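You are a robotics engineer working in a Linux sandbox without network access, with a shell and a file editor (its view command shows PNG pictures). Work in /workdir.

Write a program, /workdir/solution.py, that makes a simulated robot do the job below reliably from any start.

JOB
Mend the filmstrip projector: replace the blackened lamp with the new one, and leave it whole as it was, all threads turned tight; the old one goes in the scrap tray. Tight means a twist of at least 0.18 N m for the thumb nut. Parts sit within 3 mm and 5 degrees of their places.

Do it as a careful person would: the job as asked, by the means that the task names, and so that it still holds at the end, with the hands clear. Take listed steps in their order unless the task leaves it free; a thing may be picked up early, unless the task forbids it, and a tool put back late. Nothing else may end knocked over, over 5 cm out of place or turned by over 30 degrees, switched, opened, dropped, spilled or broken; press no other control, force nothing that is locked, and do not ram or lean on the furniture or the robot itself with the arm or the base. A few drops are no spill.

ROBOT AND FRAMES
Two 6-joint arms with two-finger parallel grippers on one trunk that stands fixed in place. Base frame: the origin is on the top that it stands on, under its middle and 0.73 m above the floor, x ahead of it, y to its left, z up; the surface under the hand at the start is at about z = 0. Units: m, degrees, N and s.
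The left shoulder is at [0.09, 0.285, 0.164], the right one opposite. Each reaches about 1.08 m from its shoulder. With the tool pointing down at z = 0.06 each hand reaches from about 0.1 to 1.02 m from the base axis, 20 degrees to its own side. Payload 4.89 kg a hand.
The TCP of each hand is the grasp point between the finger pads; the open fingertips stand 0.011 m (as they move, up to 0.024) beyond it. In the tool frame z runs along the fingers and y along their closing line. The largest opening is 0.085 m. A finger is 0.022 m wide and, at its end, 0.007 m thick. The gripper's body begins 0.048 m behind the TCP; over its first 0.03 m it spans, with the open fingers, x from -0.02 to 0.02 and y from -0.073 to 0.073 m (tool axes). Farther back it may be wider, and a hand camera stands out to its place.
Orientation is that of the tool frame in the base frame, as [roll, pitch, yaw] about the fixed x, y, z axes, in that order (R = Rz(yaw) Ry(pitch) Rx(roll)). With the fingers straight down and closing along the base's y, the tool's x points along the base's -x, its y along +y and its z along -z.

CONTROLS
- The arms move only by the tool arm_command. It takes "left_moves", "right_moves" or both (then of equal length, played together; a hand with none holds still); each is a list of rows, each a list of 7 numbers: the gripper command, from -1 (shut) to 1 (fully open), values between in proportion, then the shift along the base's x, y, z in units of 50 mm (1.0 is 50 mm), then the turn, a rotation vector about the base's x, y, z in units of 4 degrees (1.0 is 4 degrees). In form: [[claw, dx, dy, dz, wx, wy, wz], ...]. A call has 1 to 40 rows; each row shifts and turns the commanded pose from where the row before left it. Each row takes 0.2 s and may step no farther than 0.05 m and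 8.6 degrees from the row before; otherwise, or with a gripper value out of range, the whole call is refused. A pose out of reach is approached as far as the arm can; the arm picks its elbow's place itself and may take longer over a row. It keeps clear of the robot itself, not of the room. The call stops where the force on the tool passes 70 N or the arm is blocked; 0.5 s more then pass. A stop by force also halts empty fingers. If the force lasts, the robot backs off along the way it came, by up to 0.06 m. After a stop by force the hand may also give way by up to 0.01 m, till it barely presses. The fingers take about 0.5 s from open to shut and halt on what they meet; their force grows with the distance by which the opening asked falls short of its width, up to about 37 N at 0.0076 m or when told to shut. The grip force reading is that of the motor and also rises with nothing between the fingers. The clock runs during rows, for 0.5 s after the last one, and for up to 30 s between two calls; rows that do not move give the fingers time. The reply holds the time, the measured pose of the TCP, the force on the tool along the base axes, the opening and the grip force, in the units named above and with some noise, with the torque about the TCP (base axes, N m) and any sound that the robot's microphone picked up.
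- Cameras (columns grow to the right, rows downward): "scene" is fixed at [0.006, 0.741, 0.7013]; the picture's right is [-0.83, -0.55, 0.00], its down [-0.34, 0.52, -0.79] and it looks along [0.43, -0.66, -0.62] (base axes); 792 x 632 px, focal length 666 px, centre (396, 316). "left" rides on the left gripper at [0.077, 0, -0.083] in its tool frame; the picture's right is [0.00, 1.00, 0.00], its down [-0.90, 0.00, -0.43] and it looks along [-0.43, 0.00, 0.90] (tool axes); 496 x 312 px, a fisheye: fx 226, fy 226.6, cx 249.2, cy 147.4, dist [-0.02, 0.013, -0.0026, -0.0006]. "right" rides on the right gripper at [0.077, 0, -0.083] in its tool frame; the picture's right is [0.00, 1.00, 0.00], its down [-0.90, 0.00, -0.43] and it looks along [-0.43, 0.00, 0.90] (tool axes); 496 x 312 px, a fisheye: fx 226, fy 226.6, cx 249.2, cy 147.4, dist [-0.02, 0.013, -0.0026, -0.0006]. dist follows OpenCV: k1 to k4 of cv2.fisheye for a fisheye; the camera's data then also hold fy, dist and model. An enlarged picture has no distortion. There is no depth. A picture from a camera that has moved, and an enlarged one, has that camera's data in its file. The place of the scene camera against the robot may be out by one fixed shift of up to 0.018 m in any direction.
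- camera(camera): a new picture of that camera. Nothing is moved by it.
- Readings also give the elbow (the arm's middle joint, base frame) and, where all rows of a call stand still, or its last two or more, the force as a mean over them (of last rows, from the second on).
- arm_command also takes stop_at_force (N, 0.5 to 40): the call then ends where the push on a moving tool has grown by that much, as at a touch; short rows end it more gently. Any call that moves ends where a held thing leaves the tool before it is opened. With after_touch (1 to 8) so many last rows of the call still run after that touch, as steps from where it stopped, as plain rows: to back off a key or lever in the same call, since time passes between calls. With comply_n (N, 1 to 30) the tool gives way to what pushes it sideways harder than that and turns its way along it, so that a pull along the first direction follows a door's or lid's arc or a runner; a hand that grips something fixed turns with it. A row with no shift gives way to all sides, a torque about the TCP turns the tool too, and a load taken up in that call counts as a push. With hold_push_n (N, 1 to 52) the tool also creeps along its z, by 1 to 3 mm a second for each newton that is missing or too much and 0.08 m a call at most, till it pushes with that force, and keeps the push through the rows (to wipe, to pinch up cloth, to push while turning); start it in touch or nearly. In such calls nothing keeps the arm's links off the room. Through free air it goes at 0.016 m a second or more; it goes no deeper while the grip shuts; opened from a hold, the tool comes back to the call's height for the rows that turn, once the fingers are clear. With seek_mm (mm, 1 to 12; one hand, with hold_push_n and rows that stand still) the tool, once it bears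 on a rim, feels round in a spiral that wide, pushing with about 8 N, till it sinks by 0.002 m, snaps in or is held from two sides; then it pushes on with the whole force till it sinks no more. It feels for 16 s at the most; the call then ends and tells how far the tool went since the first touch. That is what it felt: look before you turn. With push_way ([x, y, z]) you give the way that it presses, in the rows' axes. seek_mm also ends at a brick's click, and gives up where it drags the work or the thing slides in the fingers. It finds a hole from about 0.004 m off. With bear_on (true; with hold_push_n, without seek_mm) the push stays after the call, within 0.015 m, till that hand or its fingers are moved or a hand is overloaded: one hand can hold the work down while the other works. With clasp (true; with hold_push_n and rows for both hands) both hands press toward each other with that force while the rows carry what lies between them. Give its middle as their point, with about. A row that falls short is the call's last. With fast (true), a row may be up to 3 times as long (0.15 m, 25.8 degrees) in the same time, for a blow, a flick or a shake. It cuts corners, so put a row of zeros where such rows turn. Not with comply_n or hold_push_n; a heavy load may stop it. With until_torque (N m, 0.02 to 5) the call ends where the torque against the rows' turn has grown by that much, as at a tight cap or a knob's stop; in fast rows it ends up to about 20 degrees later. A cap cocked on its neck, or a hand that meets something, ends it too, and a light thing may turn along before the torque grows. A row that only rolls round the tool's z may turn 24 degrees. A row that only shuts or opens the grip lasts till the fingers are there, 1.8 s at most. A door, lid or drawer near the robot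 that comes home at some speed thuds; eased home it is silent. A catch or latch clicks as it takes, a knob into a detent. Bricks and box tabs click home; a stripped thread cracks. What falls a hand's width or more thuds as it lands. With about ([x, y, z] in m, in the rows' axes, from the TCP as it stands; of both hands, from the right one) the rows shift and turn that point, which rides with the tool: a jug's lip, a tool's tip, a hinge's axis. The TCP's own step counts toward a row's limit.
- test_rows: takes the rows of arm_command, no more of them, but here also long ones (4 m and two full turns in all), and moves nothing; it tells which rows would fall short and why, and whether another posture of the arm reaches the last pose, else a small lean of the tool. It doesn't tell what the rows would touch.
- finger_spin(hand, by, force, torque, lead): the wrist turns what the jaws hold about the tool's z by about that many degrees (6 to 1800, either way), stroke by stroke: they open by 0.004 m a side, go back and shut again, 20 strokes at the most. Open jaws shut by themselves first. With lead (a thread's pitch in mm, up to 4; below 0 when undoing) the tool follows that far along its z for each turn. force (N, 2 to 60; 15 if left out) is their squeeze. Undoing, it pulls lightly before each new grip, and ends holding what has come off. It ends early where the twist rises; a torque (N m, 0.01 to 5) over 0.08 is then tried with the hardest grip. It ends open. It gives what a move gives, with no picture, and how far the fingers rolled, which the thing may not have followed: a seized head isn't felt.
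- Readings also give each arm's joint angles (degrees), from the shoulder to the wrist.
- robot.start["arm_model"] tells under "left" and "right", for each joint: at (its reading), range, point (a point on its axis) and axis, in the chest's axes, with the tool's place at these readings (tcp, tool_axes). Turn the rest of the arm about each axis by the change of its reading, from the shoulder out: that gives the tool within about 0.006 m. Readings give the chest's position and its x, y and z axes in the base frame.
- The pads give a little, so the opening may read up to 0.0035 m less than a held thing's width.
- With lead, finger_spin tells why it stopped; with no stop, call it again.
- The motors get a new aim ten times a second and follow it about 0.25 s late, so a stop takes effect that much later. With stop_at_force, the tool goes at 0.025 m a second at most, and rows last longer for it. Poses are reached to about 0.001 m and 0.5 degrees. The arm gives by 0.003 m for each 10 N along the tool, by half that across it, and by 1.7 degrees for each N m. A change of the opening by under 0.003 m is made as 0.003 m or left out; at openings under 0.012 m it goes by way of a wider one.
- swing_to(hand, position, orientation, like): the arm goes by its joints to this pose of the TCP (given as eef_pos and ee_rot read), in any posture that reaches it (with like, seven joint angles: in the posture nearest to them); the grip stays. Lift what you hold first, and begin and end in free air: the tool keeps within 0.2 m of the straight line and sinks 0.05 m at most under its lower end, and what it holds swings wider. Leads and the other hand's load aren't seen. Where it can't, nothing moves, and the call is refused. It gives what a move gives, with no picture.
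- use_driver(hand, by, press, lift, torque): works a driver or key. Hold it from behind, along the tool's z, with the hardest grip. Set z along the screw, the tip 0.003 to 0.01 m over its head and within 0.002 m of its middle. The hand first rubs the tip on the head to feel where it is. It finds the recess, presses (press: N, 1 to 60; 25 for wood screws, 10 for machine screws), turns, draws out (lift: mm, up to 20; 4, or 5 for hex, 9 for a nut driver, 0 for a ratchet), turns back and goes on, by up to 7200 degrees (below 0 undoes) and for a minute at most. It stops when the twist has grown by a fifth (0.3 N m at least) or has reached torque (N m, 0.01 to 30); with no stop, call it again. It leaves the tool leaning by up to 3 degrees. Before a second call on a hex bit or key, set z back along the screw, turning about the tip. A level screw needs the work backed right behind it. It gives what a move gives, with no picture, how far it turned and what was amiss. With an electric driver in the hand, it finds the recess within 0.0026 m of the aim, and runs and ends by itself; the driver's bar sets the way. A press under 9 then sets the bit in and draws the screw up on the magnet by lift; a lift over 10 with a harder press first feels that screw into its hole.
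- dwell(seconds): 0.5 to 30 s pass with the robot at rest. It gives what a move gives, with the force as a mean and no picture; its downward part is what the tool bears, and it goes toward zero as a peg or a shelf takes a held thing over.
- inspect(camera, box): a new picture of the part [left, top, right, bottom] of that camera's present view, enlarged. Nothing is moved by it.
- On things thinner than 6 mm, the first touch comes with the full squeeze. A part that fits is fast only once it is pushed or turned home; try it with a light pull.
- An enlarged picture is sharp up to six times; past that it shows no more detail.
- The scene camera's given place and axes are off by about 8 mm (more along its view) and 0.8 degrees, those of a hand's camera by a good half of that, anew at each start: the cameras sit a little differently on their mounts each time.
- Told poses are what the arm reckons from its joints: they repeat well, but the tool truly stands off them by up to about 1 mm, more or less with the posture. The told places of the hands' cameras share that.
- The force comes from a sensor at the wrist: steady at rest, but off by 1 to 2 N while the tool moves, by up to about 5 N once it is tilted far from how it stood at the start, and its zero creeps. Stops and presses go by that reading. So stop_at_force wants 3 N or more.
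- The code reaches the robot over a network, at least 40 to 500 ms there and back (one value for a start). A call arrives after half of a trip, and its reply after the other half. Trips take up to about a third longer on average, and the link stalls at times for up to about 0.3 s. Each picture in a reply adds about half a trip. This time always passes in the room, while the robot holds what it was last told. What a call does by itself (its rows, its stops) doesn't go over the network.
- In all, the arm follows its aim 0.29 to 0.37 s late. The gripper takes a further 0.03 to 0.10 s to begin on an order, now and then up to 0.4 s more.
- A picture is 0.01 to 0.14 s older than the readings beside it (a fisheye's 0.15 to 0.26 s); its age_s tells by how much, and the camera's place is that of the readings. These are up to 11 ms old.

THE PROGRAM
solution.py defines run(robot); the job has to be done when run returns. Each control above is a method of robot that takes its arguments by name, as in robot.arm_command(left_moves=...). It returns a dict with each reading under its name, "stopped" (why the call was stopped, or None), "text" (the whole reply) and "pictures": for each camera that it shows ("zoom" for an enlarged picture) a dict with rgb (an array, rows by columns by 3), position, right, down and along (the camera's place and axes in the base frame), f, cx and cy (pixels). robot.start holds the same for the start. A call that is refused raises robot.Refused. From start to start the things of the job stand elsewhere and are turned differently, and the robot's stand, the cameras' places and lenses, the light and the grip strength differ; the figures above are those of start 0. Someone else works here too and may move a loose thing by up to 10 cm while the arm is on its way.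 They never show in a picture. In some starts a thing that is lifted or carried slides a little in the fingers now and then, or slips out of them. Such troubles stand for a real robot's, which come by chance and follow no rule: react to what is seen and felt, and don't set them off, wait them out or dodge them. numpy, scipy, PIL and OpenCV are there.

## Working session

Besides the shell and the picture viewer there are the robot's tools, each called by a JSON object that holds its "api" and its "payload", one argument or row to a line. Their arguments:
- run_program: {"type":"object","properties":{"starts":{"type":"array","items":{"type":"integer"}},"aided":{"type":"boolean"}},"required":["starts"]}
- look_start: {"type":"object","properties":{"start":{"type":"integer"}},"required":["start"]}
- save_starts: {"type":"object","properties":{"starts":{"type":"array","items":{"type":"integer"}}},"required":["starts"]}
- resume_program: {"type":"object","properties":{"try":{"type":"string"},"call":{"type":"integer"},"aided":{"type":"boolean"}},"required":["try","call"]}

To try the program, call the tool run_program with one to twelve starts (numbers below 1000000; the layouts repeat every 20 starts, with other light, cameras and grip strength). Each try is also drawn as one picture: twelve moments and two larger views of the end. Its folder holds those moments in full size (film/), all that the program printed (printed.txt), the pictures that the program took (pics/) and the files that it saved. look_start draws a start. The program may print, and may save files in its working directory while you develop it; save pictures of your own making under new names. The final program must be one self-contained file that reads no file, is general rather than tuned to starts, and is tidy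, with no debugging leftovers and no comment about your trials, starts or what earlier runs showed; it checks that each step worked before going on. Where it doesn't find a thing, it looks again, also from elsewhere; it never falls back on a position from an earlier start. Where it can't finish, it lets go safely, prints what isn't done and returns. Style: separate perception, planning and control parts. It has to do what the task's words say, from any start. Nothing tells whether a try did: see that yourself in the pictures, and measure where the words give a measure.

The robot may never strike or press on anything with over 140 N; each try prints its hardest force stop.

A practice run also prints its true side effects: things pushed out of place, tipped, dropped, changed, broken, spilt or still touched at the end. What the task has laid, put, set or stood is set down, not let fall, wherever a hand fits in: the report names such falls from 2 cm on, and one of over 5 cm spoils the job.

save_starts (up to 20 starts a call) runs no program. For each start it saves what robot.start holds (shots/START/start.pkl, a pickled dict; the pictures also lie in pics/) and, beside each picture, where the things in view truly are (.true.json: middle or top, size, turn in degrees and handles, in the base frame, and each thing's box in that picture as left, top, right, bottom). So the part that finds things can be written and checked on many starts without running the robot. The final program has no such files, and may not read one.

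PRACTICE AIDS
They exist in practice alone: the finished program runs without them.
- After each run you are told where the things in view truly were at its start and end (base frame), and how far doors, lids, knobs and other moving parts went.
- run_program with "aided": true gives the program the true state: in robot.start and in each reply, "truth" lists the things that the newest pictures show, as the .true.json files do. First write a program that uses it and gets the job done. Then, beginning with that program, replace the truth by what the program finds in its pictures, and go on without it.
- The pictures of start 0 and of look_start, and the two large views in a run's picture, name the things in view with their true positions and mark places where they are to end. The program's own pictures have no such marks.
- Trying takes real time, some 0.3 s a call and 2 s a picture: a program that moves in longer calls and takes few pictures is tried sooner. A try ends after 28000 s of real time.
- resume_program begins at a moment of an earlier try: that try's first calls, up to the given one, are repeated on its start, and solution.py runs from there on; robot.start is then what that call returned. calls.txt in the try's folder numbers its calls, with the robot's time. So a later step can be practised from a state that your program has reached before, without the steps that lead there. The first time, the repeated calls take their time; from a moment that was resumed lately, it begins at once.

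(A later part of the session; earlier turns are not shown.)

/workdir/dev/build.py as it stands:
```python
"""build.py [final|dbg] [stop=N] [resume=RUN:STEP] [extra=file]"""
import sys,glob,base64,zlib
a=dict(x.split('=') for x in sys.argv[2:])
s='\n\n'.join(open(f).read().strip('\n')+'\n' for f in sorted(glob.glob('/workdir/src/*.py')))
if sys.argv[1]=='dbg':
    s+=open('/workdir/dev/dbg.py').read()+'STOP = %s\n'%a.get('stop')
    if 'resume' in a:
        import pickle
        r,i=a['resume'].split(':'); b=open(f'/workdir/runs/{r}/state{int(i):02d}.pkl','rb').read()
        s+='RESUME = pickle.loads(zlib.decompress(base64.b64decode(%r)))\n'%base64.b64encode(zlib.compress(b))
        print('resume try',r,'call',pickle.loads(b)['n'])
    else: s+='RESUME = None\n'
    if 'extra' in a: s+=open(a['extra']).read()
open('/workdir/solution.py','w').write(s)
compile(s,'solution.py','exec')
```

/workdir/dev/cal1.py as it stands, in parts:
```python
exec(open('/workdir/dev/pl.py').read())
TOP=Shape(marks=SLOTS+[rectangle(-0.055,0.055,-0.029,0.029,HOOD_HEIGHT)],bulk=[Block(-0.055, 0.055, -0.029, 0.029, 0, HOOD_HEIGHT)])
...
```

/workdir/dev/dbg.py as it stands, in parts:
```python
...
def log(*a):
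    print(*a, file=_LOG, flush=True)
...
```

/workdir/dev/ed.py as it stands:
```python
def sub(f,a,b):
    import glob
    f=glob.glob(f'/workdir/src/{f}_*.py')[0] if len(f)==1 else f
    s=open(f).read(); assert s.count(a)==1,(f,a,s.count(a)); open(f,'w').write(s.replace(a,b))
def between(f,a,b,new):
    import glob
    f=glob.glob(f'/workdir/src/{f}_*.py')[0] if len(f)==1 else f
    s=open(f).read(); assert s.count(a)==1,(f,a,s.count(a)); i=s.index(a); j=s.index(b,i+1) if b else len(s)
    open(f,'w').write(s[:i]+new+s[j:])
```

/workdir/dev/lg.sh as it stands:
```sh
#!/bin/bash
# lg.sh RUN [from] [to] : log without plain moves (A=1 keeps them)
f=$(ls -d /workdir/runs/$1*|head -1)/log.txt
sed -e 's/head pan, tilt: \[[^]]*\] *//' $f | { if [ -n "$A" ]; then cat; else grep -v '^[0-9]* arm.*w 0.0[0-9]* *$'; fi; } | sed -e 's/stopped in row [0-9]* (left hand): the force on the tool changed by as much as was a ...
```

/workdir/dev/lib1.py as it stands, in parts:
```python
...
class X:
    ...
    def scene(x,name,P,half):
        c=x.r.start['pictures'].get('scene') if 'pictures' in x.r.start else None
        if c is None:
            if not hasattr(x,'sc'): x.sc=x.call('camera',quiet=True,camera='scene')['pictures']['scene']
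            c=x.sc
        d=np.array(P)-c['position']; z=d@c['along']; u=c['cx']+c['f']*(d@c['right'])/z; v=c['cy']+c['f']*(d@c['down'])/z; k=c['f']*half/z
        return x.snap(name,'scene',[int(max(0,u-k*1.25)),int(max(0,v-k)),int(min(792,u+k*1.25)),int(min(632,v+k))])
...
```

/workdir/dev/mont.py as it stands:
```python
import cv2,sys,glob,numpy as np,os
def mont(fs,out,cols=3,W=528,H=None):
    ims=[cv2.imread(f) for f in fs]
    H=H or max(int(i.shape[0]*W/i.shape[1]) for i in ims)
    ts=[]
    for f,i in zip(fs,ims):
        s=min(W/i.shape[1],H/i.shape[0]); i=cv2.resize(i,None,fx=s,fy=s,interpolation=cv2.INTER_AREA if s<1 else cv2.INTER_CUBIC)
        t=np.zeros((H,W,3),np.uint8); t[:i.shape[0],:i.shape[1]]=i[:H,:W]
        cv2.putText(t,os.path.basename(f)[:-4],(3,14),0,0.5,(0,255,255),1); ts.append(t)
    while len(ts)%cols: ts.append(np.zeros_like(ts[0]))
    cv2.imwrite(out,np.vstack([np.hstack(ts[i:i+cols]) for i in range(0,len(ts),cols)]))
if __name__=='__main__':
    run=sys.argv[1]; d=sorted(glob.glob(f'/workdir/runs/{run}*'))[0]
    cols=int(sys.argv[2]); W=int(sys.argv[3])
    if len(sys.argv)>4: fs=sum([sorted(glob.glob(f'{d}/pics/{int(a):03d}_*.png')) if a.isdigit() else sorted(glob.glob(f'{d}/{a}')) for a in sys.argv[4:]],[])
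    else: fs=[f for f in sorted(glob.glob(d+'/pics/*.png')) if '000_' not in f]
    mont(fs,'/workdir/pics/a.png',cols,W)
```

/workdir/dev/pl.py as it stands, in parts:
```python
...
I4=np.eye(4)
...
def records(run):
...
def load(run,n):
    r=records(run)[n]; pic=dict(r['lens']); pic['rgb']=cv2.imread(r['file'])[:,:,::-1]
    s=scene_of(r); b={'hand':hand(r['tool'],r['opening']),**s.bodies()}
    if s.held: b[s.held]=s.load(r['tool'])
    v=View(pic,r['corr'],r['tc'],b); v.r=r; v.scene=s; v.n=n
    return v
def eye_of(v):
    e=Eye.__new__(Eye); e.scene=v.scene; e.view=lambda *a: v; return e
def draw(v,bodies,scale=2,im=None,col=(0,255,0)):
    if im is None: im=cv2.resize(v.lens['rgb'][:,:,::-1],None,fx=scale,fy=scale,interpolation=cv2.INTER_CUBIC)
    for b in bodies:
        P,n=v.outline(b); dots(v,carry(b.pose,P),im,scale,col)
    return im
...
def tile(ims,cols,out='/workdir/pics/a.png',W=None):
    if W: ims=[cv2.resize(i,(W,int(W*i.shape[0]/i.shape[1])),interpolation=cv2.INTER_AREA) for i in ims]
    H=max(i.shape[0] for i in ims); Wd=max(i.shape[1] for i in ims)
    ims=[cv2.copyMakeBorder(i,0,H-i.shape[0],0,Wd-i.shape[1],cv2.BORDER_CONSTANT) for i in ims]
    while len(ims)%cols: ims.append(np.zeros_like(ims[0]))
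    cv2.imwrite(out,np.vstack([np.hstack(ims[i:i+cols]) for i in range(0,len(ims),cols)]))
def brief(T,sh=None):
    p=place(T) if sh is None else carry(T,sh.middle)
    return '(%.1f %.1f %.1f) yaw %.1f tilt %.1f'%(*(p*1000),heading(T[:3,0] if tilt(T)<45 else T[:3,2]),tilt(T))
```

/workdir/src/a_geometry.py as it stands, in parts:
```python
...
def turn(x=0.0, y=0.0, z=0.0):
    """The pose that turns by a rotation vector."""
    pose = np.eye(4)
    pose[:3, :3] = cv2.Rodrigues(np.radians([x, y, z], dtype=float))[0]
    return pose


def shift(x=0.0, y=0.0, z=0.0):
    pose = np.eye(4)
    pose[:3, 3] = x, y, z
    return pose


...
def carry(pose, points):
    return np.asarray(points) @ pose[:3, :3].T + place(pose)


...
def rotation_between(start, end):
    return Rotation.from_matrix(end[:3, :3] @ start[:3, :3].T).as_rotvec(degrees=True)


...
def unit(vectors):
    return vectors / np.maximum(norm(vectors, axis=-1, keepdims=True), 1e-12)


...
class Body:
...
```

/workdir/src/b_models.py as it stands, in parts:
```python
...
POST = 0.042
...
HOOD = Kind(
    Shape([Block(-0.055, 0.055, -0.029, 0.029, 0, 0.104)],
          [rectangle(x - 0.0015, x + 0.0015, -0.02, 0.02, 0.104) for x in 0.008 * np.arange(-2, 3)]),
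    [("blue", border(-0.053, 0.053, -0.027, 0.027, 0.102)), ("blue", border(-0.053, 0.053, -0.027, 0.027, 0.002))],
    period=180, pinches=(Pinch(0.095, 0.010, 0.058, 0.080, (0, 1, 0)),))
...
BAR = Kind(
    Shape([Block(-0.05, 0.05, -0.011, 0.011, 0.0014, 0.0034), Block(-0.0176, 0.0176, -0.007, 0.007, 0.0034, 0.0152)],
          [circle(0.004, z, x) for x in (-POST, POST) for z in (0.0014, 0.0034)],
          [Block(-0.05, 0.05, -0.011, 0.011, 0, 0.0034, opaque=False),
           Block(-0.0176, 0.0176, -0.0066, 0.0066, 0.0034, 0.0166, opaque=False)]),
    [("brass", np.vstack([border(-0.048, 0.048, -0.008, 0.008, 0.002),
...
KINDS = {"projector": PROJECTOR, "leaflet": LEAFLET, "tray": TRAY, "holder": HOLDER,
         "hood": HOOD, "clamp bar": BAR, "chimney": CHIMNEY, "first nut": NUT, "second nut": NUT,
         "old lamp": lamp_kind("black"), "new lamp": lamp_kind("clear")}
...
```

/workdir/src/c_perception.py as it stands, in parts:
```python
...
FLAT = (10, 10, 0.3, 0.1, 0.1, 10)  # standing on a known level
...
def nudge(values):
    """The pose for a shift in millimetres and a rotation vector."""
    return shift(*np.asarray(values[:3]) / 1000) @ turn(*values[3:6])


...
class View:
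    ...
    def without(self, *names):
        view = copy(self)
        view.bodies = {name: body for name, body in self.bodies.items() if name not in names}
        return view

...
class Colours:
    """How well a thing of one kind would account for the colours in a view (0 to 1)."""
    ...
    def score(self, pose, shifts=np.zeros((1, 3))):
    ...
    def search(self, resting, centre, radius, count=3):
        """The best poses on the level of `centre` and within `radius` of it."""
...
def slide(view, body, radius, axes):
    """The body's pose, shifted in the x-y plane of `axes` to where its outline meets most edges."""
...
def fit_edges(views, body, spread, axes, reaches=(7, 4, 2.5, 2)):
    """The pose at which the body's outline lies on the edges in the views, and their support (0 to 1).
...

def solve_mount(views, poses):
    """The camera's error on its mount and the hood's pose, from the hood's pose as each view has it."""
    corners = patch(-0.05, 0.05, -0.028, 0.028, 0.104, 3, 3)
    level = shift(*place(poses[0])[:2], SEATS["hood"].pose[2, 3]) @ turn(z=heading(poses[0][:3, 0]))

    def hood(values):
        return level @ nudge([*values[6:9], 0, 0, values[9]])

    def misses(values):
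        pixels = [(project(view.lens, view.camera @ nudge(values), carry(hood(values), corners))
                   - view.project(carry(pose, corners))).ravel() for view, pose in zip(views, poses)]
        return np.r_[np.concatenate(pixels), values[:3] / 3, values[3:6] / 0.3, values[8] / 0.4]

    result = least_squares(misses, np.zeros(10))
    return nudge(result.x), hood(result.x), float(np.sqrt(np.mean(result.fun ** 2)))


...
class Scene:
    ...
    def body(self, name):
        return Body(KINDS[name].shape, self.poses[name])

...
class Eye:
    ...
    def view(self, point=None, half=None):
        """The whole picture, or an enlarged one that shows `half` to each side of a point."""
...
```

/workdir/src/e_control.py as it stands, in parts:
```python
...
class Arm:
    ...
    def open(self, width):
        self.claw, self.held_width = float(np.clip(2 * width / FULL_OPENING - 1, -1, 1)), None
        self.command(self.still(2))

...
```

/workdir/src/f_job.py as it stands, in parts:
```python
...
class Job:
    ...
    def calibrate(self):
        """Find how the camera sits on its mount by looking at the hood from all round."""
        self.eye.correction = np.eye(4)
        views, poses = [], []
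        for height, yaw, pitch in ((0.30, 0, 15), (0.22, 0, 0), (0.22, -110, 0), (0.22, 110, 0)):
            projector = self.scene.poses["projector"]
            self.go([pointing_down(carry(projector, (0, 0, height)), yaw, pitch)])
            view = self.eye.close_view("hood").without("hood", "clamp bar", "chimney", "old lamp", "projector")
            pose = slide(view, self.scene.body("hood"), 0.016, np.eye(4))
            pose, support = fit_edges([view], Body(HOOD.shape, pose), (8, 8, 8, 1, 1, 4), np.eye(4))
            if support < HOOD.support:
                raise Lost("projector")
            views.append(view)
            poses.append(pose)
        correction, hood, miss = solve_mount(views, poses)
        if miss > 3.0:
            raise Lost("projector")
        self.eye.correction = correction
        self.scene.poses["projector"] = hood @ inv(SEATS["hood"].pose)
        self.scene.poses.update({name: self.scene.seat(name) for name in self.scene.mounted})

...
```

```bash
cd /workdir && cat > /tmp/a.py <<'EOF'
exec(open('/workdir/dev/pl.py').read())
import re
run='035_start2008'; R=records(run)
C=nudge([0.9,3.84,-15.07,0.15,-0.04,0.05])
ims=[]
for l in open(R[6]['dir']+'/log.txt'):
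    m=re.match(r'\s+measure (\d+) ([a-z ]+) (True|False) sup ([\d.]+)',l)
    if not m or float(m[4])>0.47: continue
    n,name=int(m[1]),m[2]
    R[n]['corr']=C; v=load(run,n); e=eye_of(v); vv=v.without(name)
    pose=slide(vv,v.scene.body(name),0.010,I4); p,s=fit_edges([vv],Body(KINDS[name].shape,pose),FLAT,I4)
    print(n,name,m[4],'->%.2f'%s,brief(p))
    if m[3]=='False':
        im=draw(vv,[Body(KINDS[name].shape,p)],1); cv2.putText(im,'%d %.2f'%(n,s),(5,20),0,0.7,(0,255,255),2); ims.append(im)
tile(ims,4,W=380)
EOF
python /tmp/a.py
```

```text
148 holder 0.43 ->0.67 (280.2 -184.3 -0.3) yaw -0.9 tilt 0.0
209 projector 0.34 ->0.51 (329.4 119.6 -0.2) yaw 0.0 tilt 0.0
210 first nut 0.47 ->0.64 (287.6 119.7 133.8) yaw -1.7 tilt 0.0
247 second nut 0.40 ->0.60 (371.0 120.2 134.0) yaw 1.1 tilt 0.1
265 projector 0.39 ->0.45 (328.7 119.7 -0.7) yaw 0.0 tilt 0.1
296 second nut 0.45 ->0.63 (208.2 134.8 -0.0) yaw -11.7 tilt 0.2
302 projector 0.46 ->0.62 (328.8 119.8 -0.7) yaw 0.1 tilt 0.1
324 projector 0.47 ->0.66 (329.2 119.6 -0.7) yaw 0.2 tilt 0.2
362 chimney 0.41 ->0.79 (329.2 215.4 0.1) yaw -1.3 tilt 0.2
388 old lamp 0.19 ->0.47 (429.2 -227.0 4.1) yaw 6.9 tilt 0.4
398 new lamp 0.29 ->0.66 (208.5 -49.4 -0.0) yaw -55.3 tilt 0.1
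451 chimney 0.40 ->0.80 (329.2 215.8 0.0) yaw 3.5 tilt 0.2
467 projector 0.45 ->0.54 (328.9 119.0 -1.5) yaw 0.3 tilt 0.8
632 tray 0.38 ->0.63 (430.7 -225.5 -0.6) yaw 90.1 tilt 0.1
643 tray 0.40 ->0.68 (430.8 -225.9 -0.6) yaw 90.0 tilt 0.0
654 tray 0.42 ->0.69 (430.7 -225.6 -0.6) yaw 90.1 tilt 0.0
655 old lamp 0.14 ->0.15 (436.0 -250.4 -0.3) yaw -3.5 tilt 0.0
666 tray 0.47 ->0.68 (430.7 -225.8 -0.5) yaw 90.1 tilt 0.0
```

View /workdir/pics/a.png

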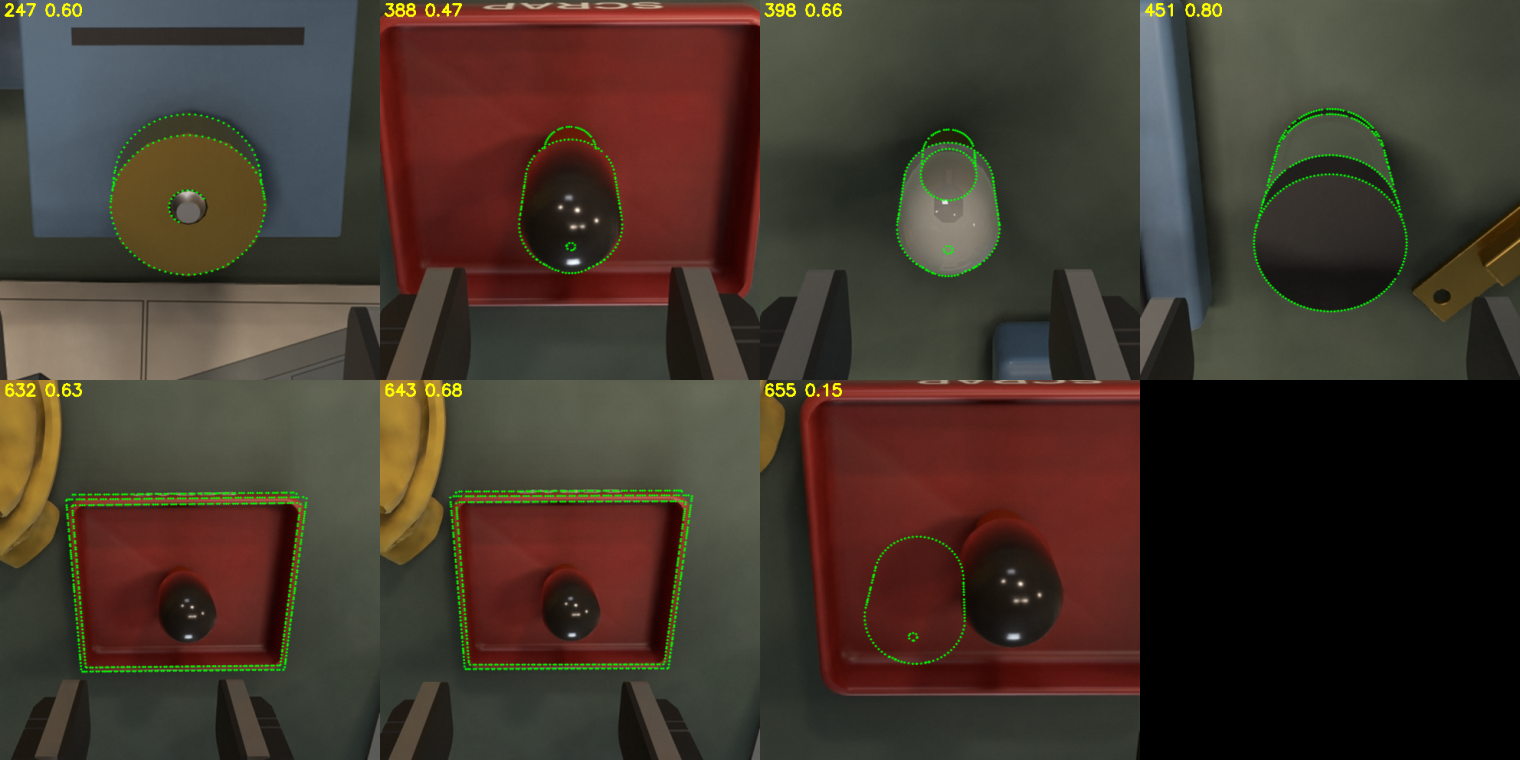

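```bash
cd /workdir && cat > /tmp/e.py <<'EOF'
exec(open('dev/ed.py').read())
sub('c','''def solve_mount(''','''def fit_uncalibrated(view, body):
    """Like `fit_edges`, for a camera that may sit well off its given place, most of all along its view."""
    way = unit(view.eye - body.middle)
    starts = [slide(view, Body(body.shape, shift(*way * depth) @ body.pose), 0.016, np.eye(4))
              for depth in np.linspace(-0.024, 0.024, 7)]
    return max((fit_edges([view], Body(body.shape, start), (8, 8, 8, 1, 1, 4), np.eye(4)) for start in starts),
               key=lambda fit: fit[1])


def solve_mount(''')
sub('c','values[:3] / 3,','values[:3] / 5,')
sub('f','''            pose = slide(view, self.scene.body("hood"), 0.016, np.eye(4))
            pose, support = fit_edges([view], Body(HOOD.shape, pose), (8, 8, 8, 1, 1, 4), np.eye(4))
''','''            pose, support = fit_uncalibrated(view, self.scene.body("hood"))
''')
EOF
python /tmp/e.py; python dev/build.py dbg stop=8 resume=035_start2004:8; tail -3 runs/034_start2004/calls.txt; sed -n '190,204p' runs/034_start2004/calls.txt | tr '\n' ';'; W=170 dev/lg.sh 035_start2004 | awk '/^== 8/,/^== 9/'
```

```text
resume try 035_start2004 call 218
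382 862.7 s arm_command
383 862.9 s test_rows
384 869.9 s arm_command
190 550.8 s arm_command;191 552.2 s arm_command;192 611.6 s finger_spin;193 612.8 s arm_command;194 614.4 s arm_command;195 614.5 s inspect;196 615.3 s test_rows;197 619.1 s arm_command;198 619.2 s camera;199 622.9 s arm_command;200 623.0 s inspect;201 624.6 s arm_command;202 626.2 s arm_command;203 627.6 s arm_command;204 629.9 s arm_command;== 8 take the clamp bar off after call 218 cpu 33
   measure 223 projector True sup 0.65 (329.9 119.7 -0.0) yaw -0.0 tilt 0.0 moved [ 0.4 -0.  -0. ] ERR [-0.1 -0.2  0. ] -90.0 tilt 0 0.7s
   measure 224 clamp bar True sup 0.74 (330.4 120.0 111.5) yaw 0.0 tilt 0.0 moved [0.5 0.2 0. ] ERR [ 0.4  0.  -0.5] -90.0 tilt 0 0.2s
226 arm 703.0 l [0.331,0.1198,0.1425] [-179.6,-0.1,-179.7] F [-0.3,0.5,-0.1] w 0.0339 f6
   load 229 clamp bar True sup 0.71 moved [-0.   0.3  0.2] [-0.  -0.2  0.1] ERR [0.4 0.1 0.2] -90.0 tilt 0 0.2s
   load 234 clamp bar True sup 0.65 moved [ 0.6 -0.3 -1.3] [-0.   1.   0.3] ERR [0.3 0.1 0.6] -45.0 tilt 0 0.1s
236 arm 717.7 l [0.3607,0.2962,0.0317] [179.9,0.8,-134.8] F [-0.8,0.4,-1.7] w 0.014 f4 TOUCH
   measure 239 clamp bar True sup 0.71 (360.5 296.2 0.1) yaw 45.3 tilt 0.2 moved [0.3 0.6 0.1] ERR [ 0.5  0.2 -0.9] -45.0 tilt 0 0.1s
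== 9 take the chimney off after call 239 cpu 36
```

{"api": "resume_program", "payload": {
  "try": "034_start2004",
  "call": 244,
  "aided": true
}}

```text
start 2004: the program ran to its end; ended at 912 s after 160 calls; force stops 0; side effects: none; picture: runs/036_start2004/film.png
truly, at the start (base frame, m): filmstrip projector middle [0.33, 0.065, 0.075], turned -90.0 degrees; lamp hood middle [0.33, 0.12, 0.082], turned -90.0 degrees; new lamp middle [0.236, -0.184, 0.015], turned -132.0 degrees; thumb nut middle [0.288, 0.12, 0.141], turned -90.0 degrees; thumb nut middle [0.372, 0.12, 0.141], turned -90.0 degrees; scrap tray top [0.418, -0.198, 0.004], turned -89.0 degrees; projector leaflet middle [0.598, 0.039, 0.133], turned -91.0 degrees; scrap tray middle [0.418, -0.198, 0.011], turned -89.0 degrees; lamp holder middle [0.302, -0.198, 0.011], turned -69.0 degrees
truly, at the end (base frame, m): filmstrip projector middle [0.33, 0.065, 0.075], turned -90.0 degrees; lamp chimney middle [0.33, 0.12, 0.074], turned -90.0 degrees; brass clamp bar middle [0.325, 0.123, 0.142], turned -92.0 degrees; lamp hood middle [0.384, 0.407, 0.052], turned -90.0 degrees; new lamp middle [0.208, -0.048, 0.031], turned -74.0 degrees; thumb nut middle [0.216, 0.056, 0.007], turned -60.0 degrees; thumb nut middle [0.207, 0.136, 0.007], turned 75.0 degrees; blackened lamp middle [0.33, 0.12, 0.073], turned -90.0 degrees; scrap tray top [0.418, -0.198, 0.004], turned -89.0 degrees; projector leaflet middle [0.598, 0.039, 0.133], turned -91.0 degrees; scrap tray middle [0.418, -0.198, 0.011], turned -89.0 degrees; lamp holder middle [0.302, -0.198, 0.011], turned -69.0 degrees
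Trying to take the clamp bar off: the projector and the clamp bar could not be seen in place.
Trying to take the clamp bar off: the projector and the clamp bar could not be seen in place.
Trying to take the clamp bar off: the projector and the clamp bar could not be seen in place.
Trying to take the clamp bar off: the projector and the clamp bar could not be seen in place.
Trying to take the clamp bar off: the clamp bar could not be seen in place.
Trying to take the clamp bar off: the projector and the clamp bar could not be seen in place.
Trying to take the clamp bar off: the projector and the clamp bar could not be seen in place.
Trying to take the clamp bar off: the clamp bar could not be seen in place.
Not done: take the clamp bar off; take the chimney off; put the old lamp in the scrap tray; fit the new lamp; fit the chimney; fit the clamp bar; fit the hood; screw the second nut tight; screw the first nut tight; check the work
```

```bash
cd /workdir; W=230 dev/lg.sh 036_start2004 | head -40; ls runs/036_start2004/*.jpg | head -20 | xargs -n1 basename | tr '\n' ' '; python dev/mont.py 036_start2004 4 380 'o22*.jpg' 'o23*.jpg' 'o24*.jpg'
```

```text
== 8 take the clamp bar off after call 218 cpu 2
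   measure 224 projector True sup 0.62 (329.7 119.8 -0.1) yaw 0.0 tilt 0.1 moved [ 0.2  0.1 -0.1] ERR [-0.3 -0.1 -0.1] -90.0 tilt 0 0.5s
   measure 225 clamp bar False sup 0.33 (330.8 126.4 111.4) yaw 0.8 tilt 0.1 moved [1.1 6.5 0. ] ERR [  5.8   2.4 -22.6] -91.0 tilt 24 0.1s
!! FAIL Lost the projector and the clamp bar could not be seen in place ['remove','take','reach_for','locate']
   find projector True [(233,0,0.63)] ('(328.9 120.2 0.4) yaw 0.1 tilt 0.0','ERR [-1.   0.1  0.4] -90.0 tilt 0') 1.9s
   measure 236 projector True sup 0.63 (329.5 119.9 0.2) yaw 0.1 tilt 0.0 moved [ 0.6 -0.3 -0.2] ERR [-0.5 -0.1  0.3] -90.0 tilt 0 0.8s
   finds_seated 237 clamp bar True [(2,0.42),(2,0.42),(3,0.41),(3,0.41),(3,0.41),(3,0.4),(3,0.36),(3,0.35),(3,0.36),(3,0.31),(0,0.12),(4,0.33),(3,0.34)] ('(330.0 121.8 114.7) yaw 2.1 tilt 2.4','ERR [  5.1  -2.6 -19.3] -91.0 tilt 2
   measure 243 projector True sup 0.65 (329.9 120.0 0.2) yaw 0.2 tilt 0.1 moved [ 0.4  0.2 -0. ] ERR [0.  0.1 0.2] -90.0 tilt 0 0.7s
   measure 244 clamp bar False sup 0.25 (325.5 122.6 114.7) yaw 3.3 tilt 2.4 moved [-5.   0.6 -0. ] ERR [  0.5  -1.8 -19.4] -91.0 tilt 24 0.2s
!! FAIL Lost the projector and the clamp bar could not be seen in place ['remove','take','reach_for','locate']
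   find projector True [(252,0,0.64)] ('(328.9 119.9 0.5) yaw 0.1 tilt 0.0','ERR [-1.  -0.1  0.5] -90.0 tilt 0') 1.8s
   measure 255 projector True sup 0.62 (329.2 119.9 0.3) yaw 0.0 tilt 0.0 moved [ 0.3  0.  -0.2] ERR [-0.8 -0.   0.4] -90.0 tilt 0 0.8s
   finds_seated 256 clamp bar True [(2,0.44),(2,0.43),(3,0.42),(3,0.4),(3,0.39),(3,0.39),(3,0.4),(3,0.4),(3,0.39),(1,0.21),(0,0.2),(0,0.22),(3,0.33)] ('(329.8 121.9 114.7) yaw 2.1 tilt 2.3','ERR [  4.8  -2.5 -19.3] -91.0 tilt 24')
   measure 262 projector True sup 0.62 (329.6 119.9 0.1) yaw 0.0 tilt 0.1 moved [ 0.4  0.  -0.2] ERR [-0.4  0.1  0.2] -90.0 tilt 0 0.6s
   measure 263 clamp bar False sup 0.37 (330.5 123.1 114.5) yaw 3.3 tilt 2.3 moved [0.3 1.2 0. ] ERR [  5.5  -1.2 -19.5] -91.0 tilt 24 0.1s
!! FAIL Lost the projector and the clamp bar could not be seen in place ['remove','take','reach_for','locate']
   find projector True [(271,0,0.64)] ('(329.1 119.9 -0.0) yaw 0.1 tilt 0.0','ERR [-0.7 -0.1 -0. ] -90.0 tilt 0') 2.1s
   measure 274 projector True sup 0.63 (329.8 119.7 -0.2) yaw 0.1 tilt 0.1 moved [ 0.7 -0.1 -0.1] ERR [-0.1 -0.2 -0.1] -90.0 tilt 0 0.9s
   finds_seated 275 clamp bar True [(2,0.43),(2,0.42),(3,0.42),(3,0.43),(3,0.42),(3,0.42),(3,0.39),(3,0.34),(3,0.36),(3,0.32),(0,0.11),(4,0.33),(4,0.33)] ('(330.0 121.8 117.4) yaw 2.1 tilt 2.5','ERR [  5.   -2.5 -16.6] -91.0 tilt 
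   measure 281 projector True sup 0.65 (330.0 120.1 -0.0) yaw 0.1 tilt 0.1 moved [0.2 0.4 0.1] ERR [0.1 0.2 0. ] -90.0 tilt 0 0.7s
   measure 282 clamp bar False sup 0.26 (327.7 123.0 117.6) yaw 3.3 tilt 2.5 moved [-2.4  0.8  0. ] ERR [  2.7  -1.4 -16.4] -91.0 tilt 24 0.1s
!! FAIL Lost the projector and the clamp bar could not be seen in place ['remove','take','reach_for','locate']
   measure 287 new lamp True sup 0.44 (207.2 -48.2 -0.0) yaw -52.8 tilt 0.1 moved [-1.2 -7.8  0. ] ERR [-0.8 -0.3 -0. ] -74.0 tilt 0 0.1s
   find projector True [(291,0,0.66)] ('(329.0 119.8 0.3) yaw 0.1 tilt 0.0','ERR [-0.8 -0.2  0.2] -90.0 tilt 0') 1.9s
   measure 294 projector True sup 0.63 (329.7 120.0 0.1) yaw 0.0 tilt 0.0 moved [ 0.7  0.2 -0.2] ERR [-0.3  0.1  0.1] -90.0 tilt 0 0.6s
   finds_seated 295 clamp bar False [(3,0.39),(3,0.39),(3,0.4),(3,0.39),(3,0.38),(3,0.37),(3,0.38),(3,0.35),(3,0.34),(1,0.18),(0,0.13),(1,0.14),(1,0.13)]  0.8s
   measure 298 projector True sup 0.58 (329.8 119.9 0.2) yaw 0.1 tilt 0.0 moved [ 0.1 -0.2  0.1] ERR [-0.1 -0.1  0.2] -90.0 tilt 0 0.7s
   finds_seated 299 clamp bar False [(2,0.13),(1,0.14),(0,0.15),(1,0.15),(2,0.17),(1,0.18),(0,0.21),(0,0.2),(1,0.15),(0,0.12),(1,0.12),(0,0.1),(2,0.12)]  0.6s
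   find clamp bar True [(303,0,0.22),(303,107,0.07),(303,0,0.21),(303,180,0.4),(303,0,0.29),(303,180,0.43),(303,107,0.2),(303,0,0.31),(303,180,0.24),(303,107,0.29)] ('(357.4 124.9 126.6) yaw -10.3 tilt 180.0','ERR [ 32.4   0.9 -23
   measure 306 projector True sup 0.67 (329.2 119.7 0.2) yaw 0.1 tilt 0.0 moved [-0.6 -0.2 -0. ] ERR [-0.6 -0.3  0.2] -90.0 tilt 0 1.7s
   make_out 307 clamp bar True [(180,0.38),(161,0.54),(0,0.37),(9,0.51),(107,0.17),(109,0.15),(180,0.54),(161,0.79)] ('(330.3 122.3 132.2) yaw -3.4 tilt 161.1','ERR [  7.9  -1.8 -17.3] -91.0 tilt 24') 0.7s
   measure 310 projector True sup 0.61 (329.9 119.8 0.3) yaw 0.1 tilt 0.0 moved [0.7 0.1 0.1] ERR [-0.1 -0.2  0.3] -90.0 tilt 0 0.8s
   make_out 311 clamp bar True [(161,0.29),(164,0.35),(107,0.17),(104,0.21),(0,0.19),(6,0.21),(180,0.24),(173,0.29)] ('(327.5 126.6 132.7) yaw -13.3 tilt 163.9','ERR [  4.7   2.1 -16.9] -91.0 tilt 24') 1.3s
   measure 317 clamp bar False sup 0.29 (332.4 130.2 132.7) yaw -12.1 tilt 163.9 moved [ 4.8  3.6 -0. ] ERR [  9.5   5.7 -17. ] -91.0 tilt 24 0.4s
!! FAIL Lost the clamp bar could not be seen in place ['remove','take','reach_for','locate']
   measure 324 projector True sup 0.60 (329.5 119.7 0.1) yaw 0.0 tilt 0.1 moved [-0.4 -0.1 -0.2] ERR [-0.5 -0.2  0.2] -90.0 tilt 0 0.7s
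   finds_seated 325 clamp bar True [(2,0.41),(2,0.4),(2,0.44),(2,0.41),(3,0.37),(3,0.36),(3,0.37),(2,0.26),(3,0.31),(1,0.19),(1,0.1),(1,0.15),(1,0.19)] ('(329.8 121.7 116.2) yaw 2.1 tilt 2.4','ERR [  4.8  -2.6 -17.8] -91.0 tilt 24
   measure 331 projector True sup 0.62 (329.8 119.9 0.0) yaw 0.1 tilt 0.1 moved [ 0.3  0.2 -0.1] ERR [-0.2 -0.   0.1] -90.0 tilt 0 0.6s
   measure 332 clamp bar False sup 0.38 (330.5 122.9 116.1) yaw 3.2 tilt 2.4 moved [0.4 1.  0. ] ERR [  5.5  -1.4 -17.9] -91.0 tilt 24 0.2s
!! FAIL Lost the projector and the clamp bar could not be seen in place ['remove','take','reach_for','locate']
o224_projector.jpg o225_clampbar.jpg o233_findprojector.jpg o236_projector.jpg o237_finds_seatedclampbar.jpg o243_projector.jpg o244_clampbar.jpg o252_findprojector.jpg o255_projector.jpg o256_finds_seatedclampbar.jpg o262_projector.jpg o263_clampbar.jpg o271_findprojector.jpg o274_projector.jpg o275_finds_seatedclampbar.jpg o281_projector.jpg o282_clampbar.jpg o287_newlamp.jpg o291_findprojector.jpg o294_projector.jpg 
```

View /workdir/pics/a.png

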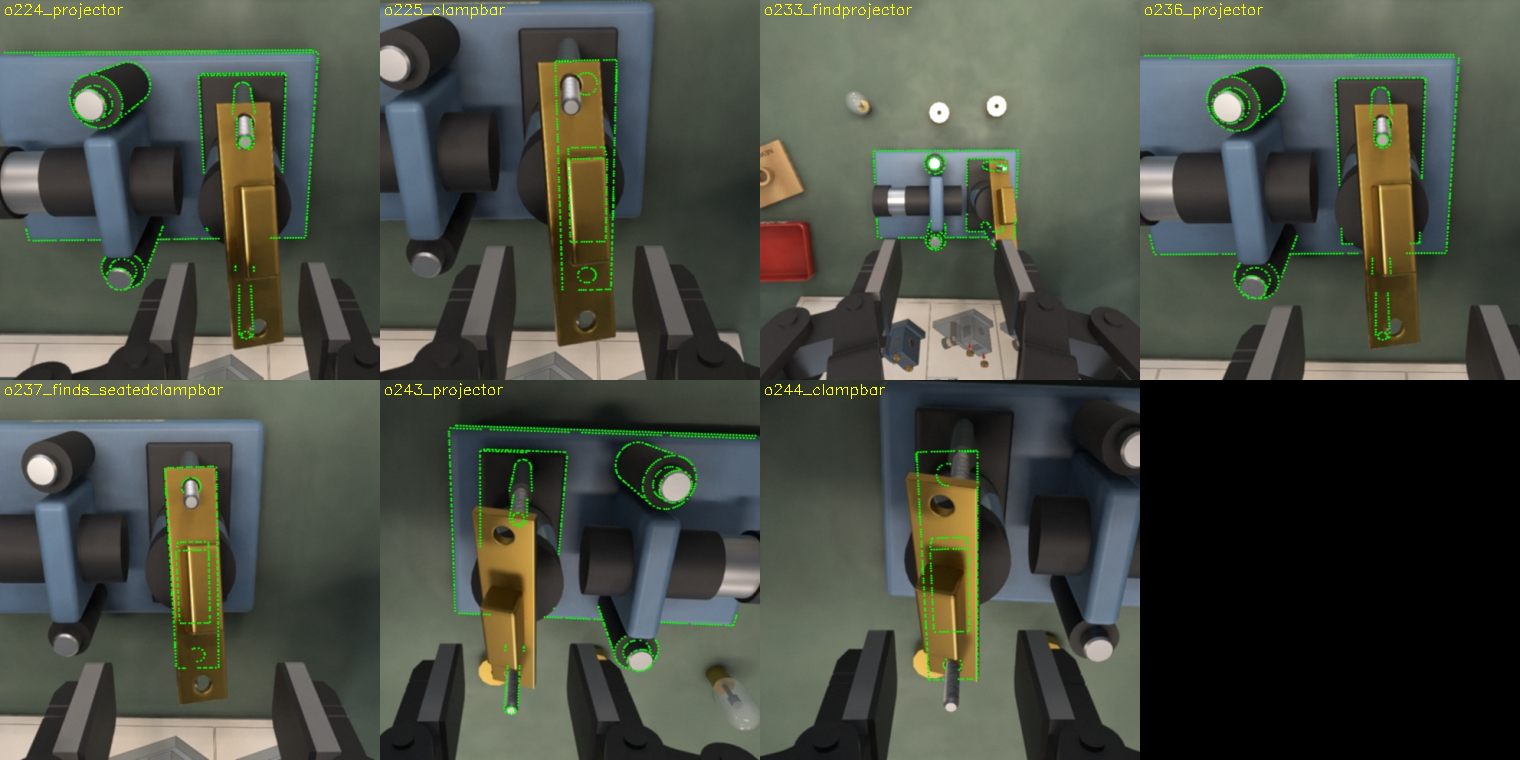

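```bash
cd /workdir; grep -h 'finds_seated' runs/0{28,29,30,31,32,35}*/log.txt | python -c "
import sys,re
for l in sys.stdin:
    m=re.match(r'\s+finds_seated \d+ ([a-z ]+) (True|False) \[(.*?)\]',l)
    s=max(float(x) for x in re.findall(r', ([\d.]+)\)',m[3]))
    e=re.search(r'ERR \[([^\]]*)\]',l)
    print(m[1].replace('first ','').replace('second ',''),m[2],s,('err %.0f'%max(abs(float(x)) for x in e[1].split())) if e else '')
" | sort | awk '{k=$1" "$2; if($1=="clamp"||$1=="old"||$1=="new"){k=$1" "$3; v=$4" "$6}else v=$3" "$5; a[k]=a[k]"|"v} END{for(k in a) print k, a[k]}' | sort
cat > /tmp/a.py <<'EOF'
exec(open('/workdir/dev/pl.py').read())
run='036_start2004'; R=records(run); name='clamp bar'
def hooked(side,yaw,pitch,height): return shift(side*POST,0,height)@turn(z=yaw)@turn(y=side*pitch)@shift(x=-side*POST)
H=[hooked(s,0,23,0.117) for s in (-1,1)]+[hooked(s,y,0,0.1115) for s in (-1,1) for y in (-26,-18,-10,10,18,26)]
ims=[]
for ns in ([237],[256],[295],[299],[295,299],[244],[225]):
    vs=[load(run,n).without(name) for n in ns]; P=vs[0].scene.poses['projector']
    t=time.time()
    fits=[fit_edges(vs,Body(BAR.shape,slide(vs[-1],Body(BAR.shape,P@h),0.006,I4)),(3,3,3,8,4,5),I4) for h in H]
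    p,s=max(fits,key=lambda f:f[1])
    print(ns,[round(f[1],2) for f in fits],brief(p,BAR.shape),np.round(rotation_between(I4,p),1),'hole',carry(inv(P)@p,(-POST,0,0))*1000,'%.1fs'%(time.time()-t), Colours(vs[-1].without(*vs[-1].scene.mounted),BAR).score(p))
    ims.append(draw(vs[-1],[Body(BAR.shape,p)],1))
print([t for t in R[299]['truth'] if 'bar' in t['name']])
tile(ims,4,W=380)
EOF
python /tmp/a.py
```

```text
chimney False |0.12 |0.12 |0.13 |0.13 |0.15 |0.15 |0.17 |0.17 |0.17 |0.18 |0.19 |0.19 
chimney True |0.72 |0.74 0|0.8 0|0.85 1
clamp False |0.11 |0.13 
clamp True |0.75 0
hood True |0.88 1|0.89 0|0.89 0
new False |0.14 |0.17 |0.18 |0.22 
nut False |0.07 |0.07 |0.08 |0.11 
nut True |0.65 2|0.71 |0.72 |0.74 |0.74 1
old False |0.56 |0.56 |0.66 |0.67 |0.71 |0.72 
old True |0.7 1|0.71 0
[237] [0.7, 0.36, 0.08, 0.17, 0.18, 0.29, 0.19, 0.08, 0.05, 0.12, 0.19, 0.16, 0.15, 0.1] (324.8 123.6 141.3) yaw 3.4 tilt 25.5 [-13.6 -21.6   0.6] hole [-40.7667  -0.4036 118.6551] 1.4s [0.9355]
[256] [0.65, 0.35, 0.07, 0.16, 0.19, 0.28, 0.21, 0.09, 0.06, 0.13, 0.2, 0.17, 0.14, 0.09] (325.1 123.7 142.1) yaw 3.1 tilt 22.3 [-11.7 -19.    1. ] hole [-41.2453   0.0563 120.878 ] 1.1s [0.9449]
[295] [0.69, 0.36, 0.13, 0.16, 0.2, 0.28, 0.19, 0.1, 0.06, 0.1, 0.17, 0.16, 0.14, 0.08] (325.1 123.8 141.6) yaw 3.4 tilt 25.1 [-13.8 -21.    0.7] hole [-40.9924  -0.4186 119.426 ] 1.1s [0.9357]
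[299] [0.65, 0.13, 0.1, 0.11, 0.11, 0.41, 0.25, 0.14, 0.04, 0.07, 0.15, 0.19, 0.13, 0.12] (325.5 126.2 139.2) yaw 4.8 tilt 25.4 [-17.9 -17.9   1.9] hole [-41.7078   0.691  119.2564] 1.0s [0.9536]
[295, 299] [0.35, 0.19, 0.09, 0.09, 0.1, 0.29, 0.21, 0.12, 0.05, 0.07, 0.13, 0.16, 0.13, 0.07] (325.4 125.5 141.0) yaw -1.0 tilt 24.9 [  0.5 -24.9  -0.8] hole [-39.0967   6.0787 115.9955] 1.8s [0.9123]
[244] [0.62, 0.3, 0.06, 0.12, 0.11, 0.21, 0.1, 0.08, 0.06, 0.11, 0.16, 0.15, 0.14, 0.12] (322.4 123.7 138.0) yaw 3.5 tilt 21.0 [-11.5 -17.6   1.6] hole [-45.0497  -0.2427 117.8333] 1.3s [0.8918]
[225] [0.32, 0.32, 0.08, 0.16, 0.16, 0.26, 0.18, 0.11, 0.04, 0.09, 0.16, 0.12, 0.11, 0.08] (332.9 123.2 138.5) yaw 0.7 tilt 22.9 [-4.3 22.5  1.5] hole [-38.6533   2.1591 147.3226] 1.3s [0.8713]
[{'name': 'brass clamp bar', 'centre': [0.325, 0.124, 0.142], 'size': [0.022, 0.1, 0.017], 'yaw': -91.0, 'tilt': 24, 'foot_top_z': [0.115, 0.169]}]
```

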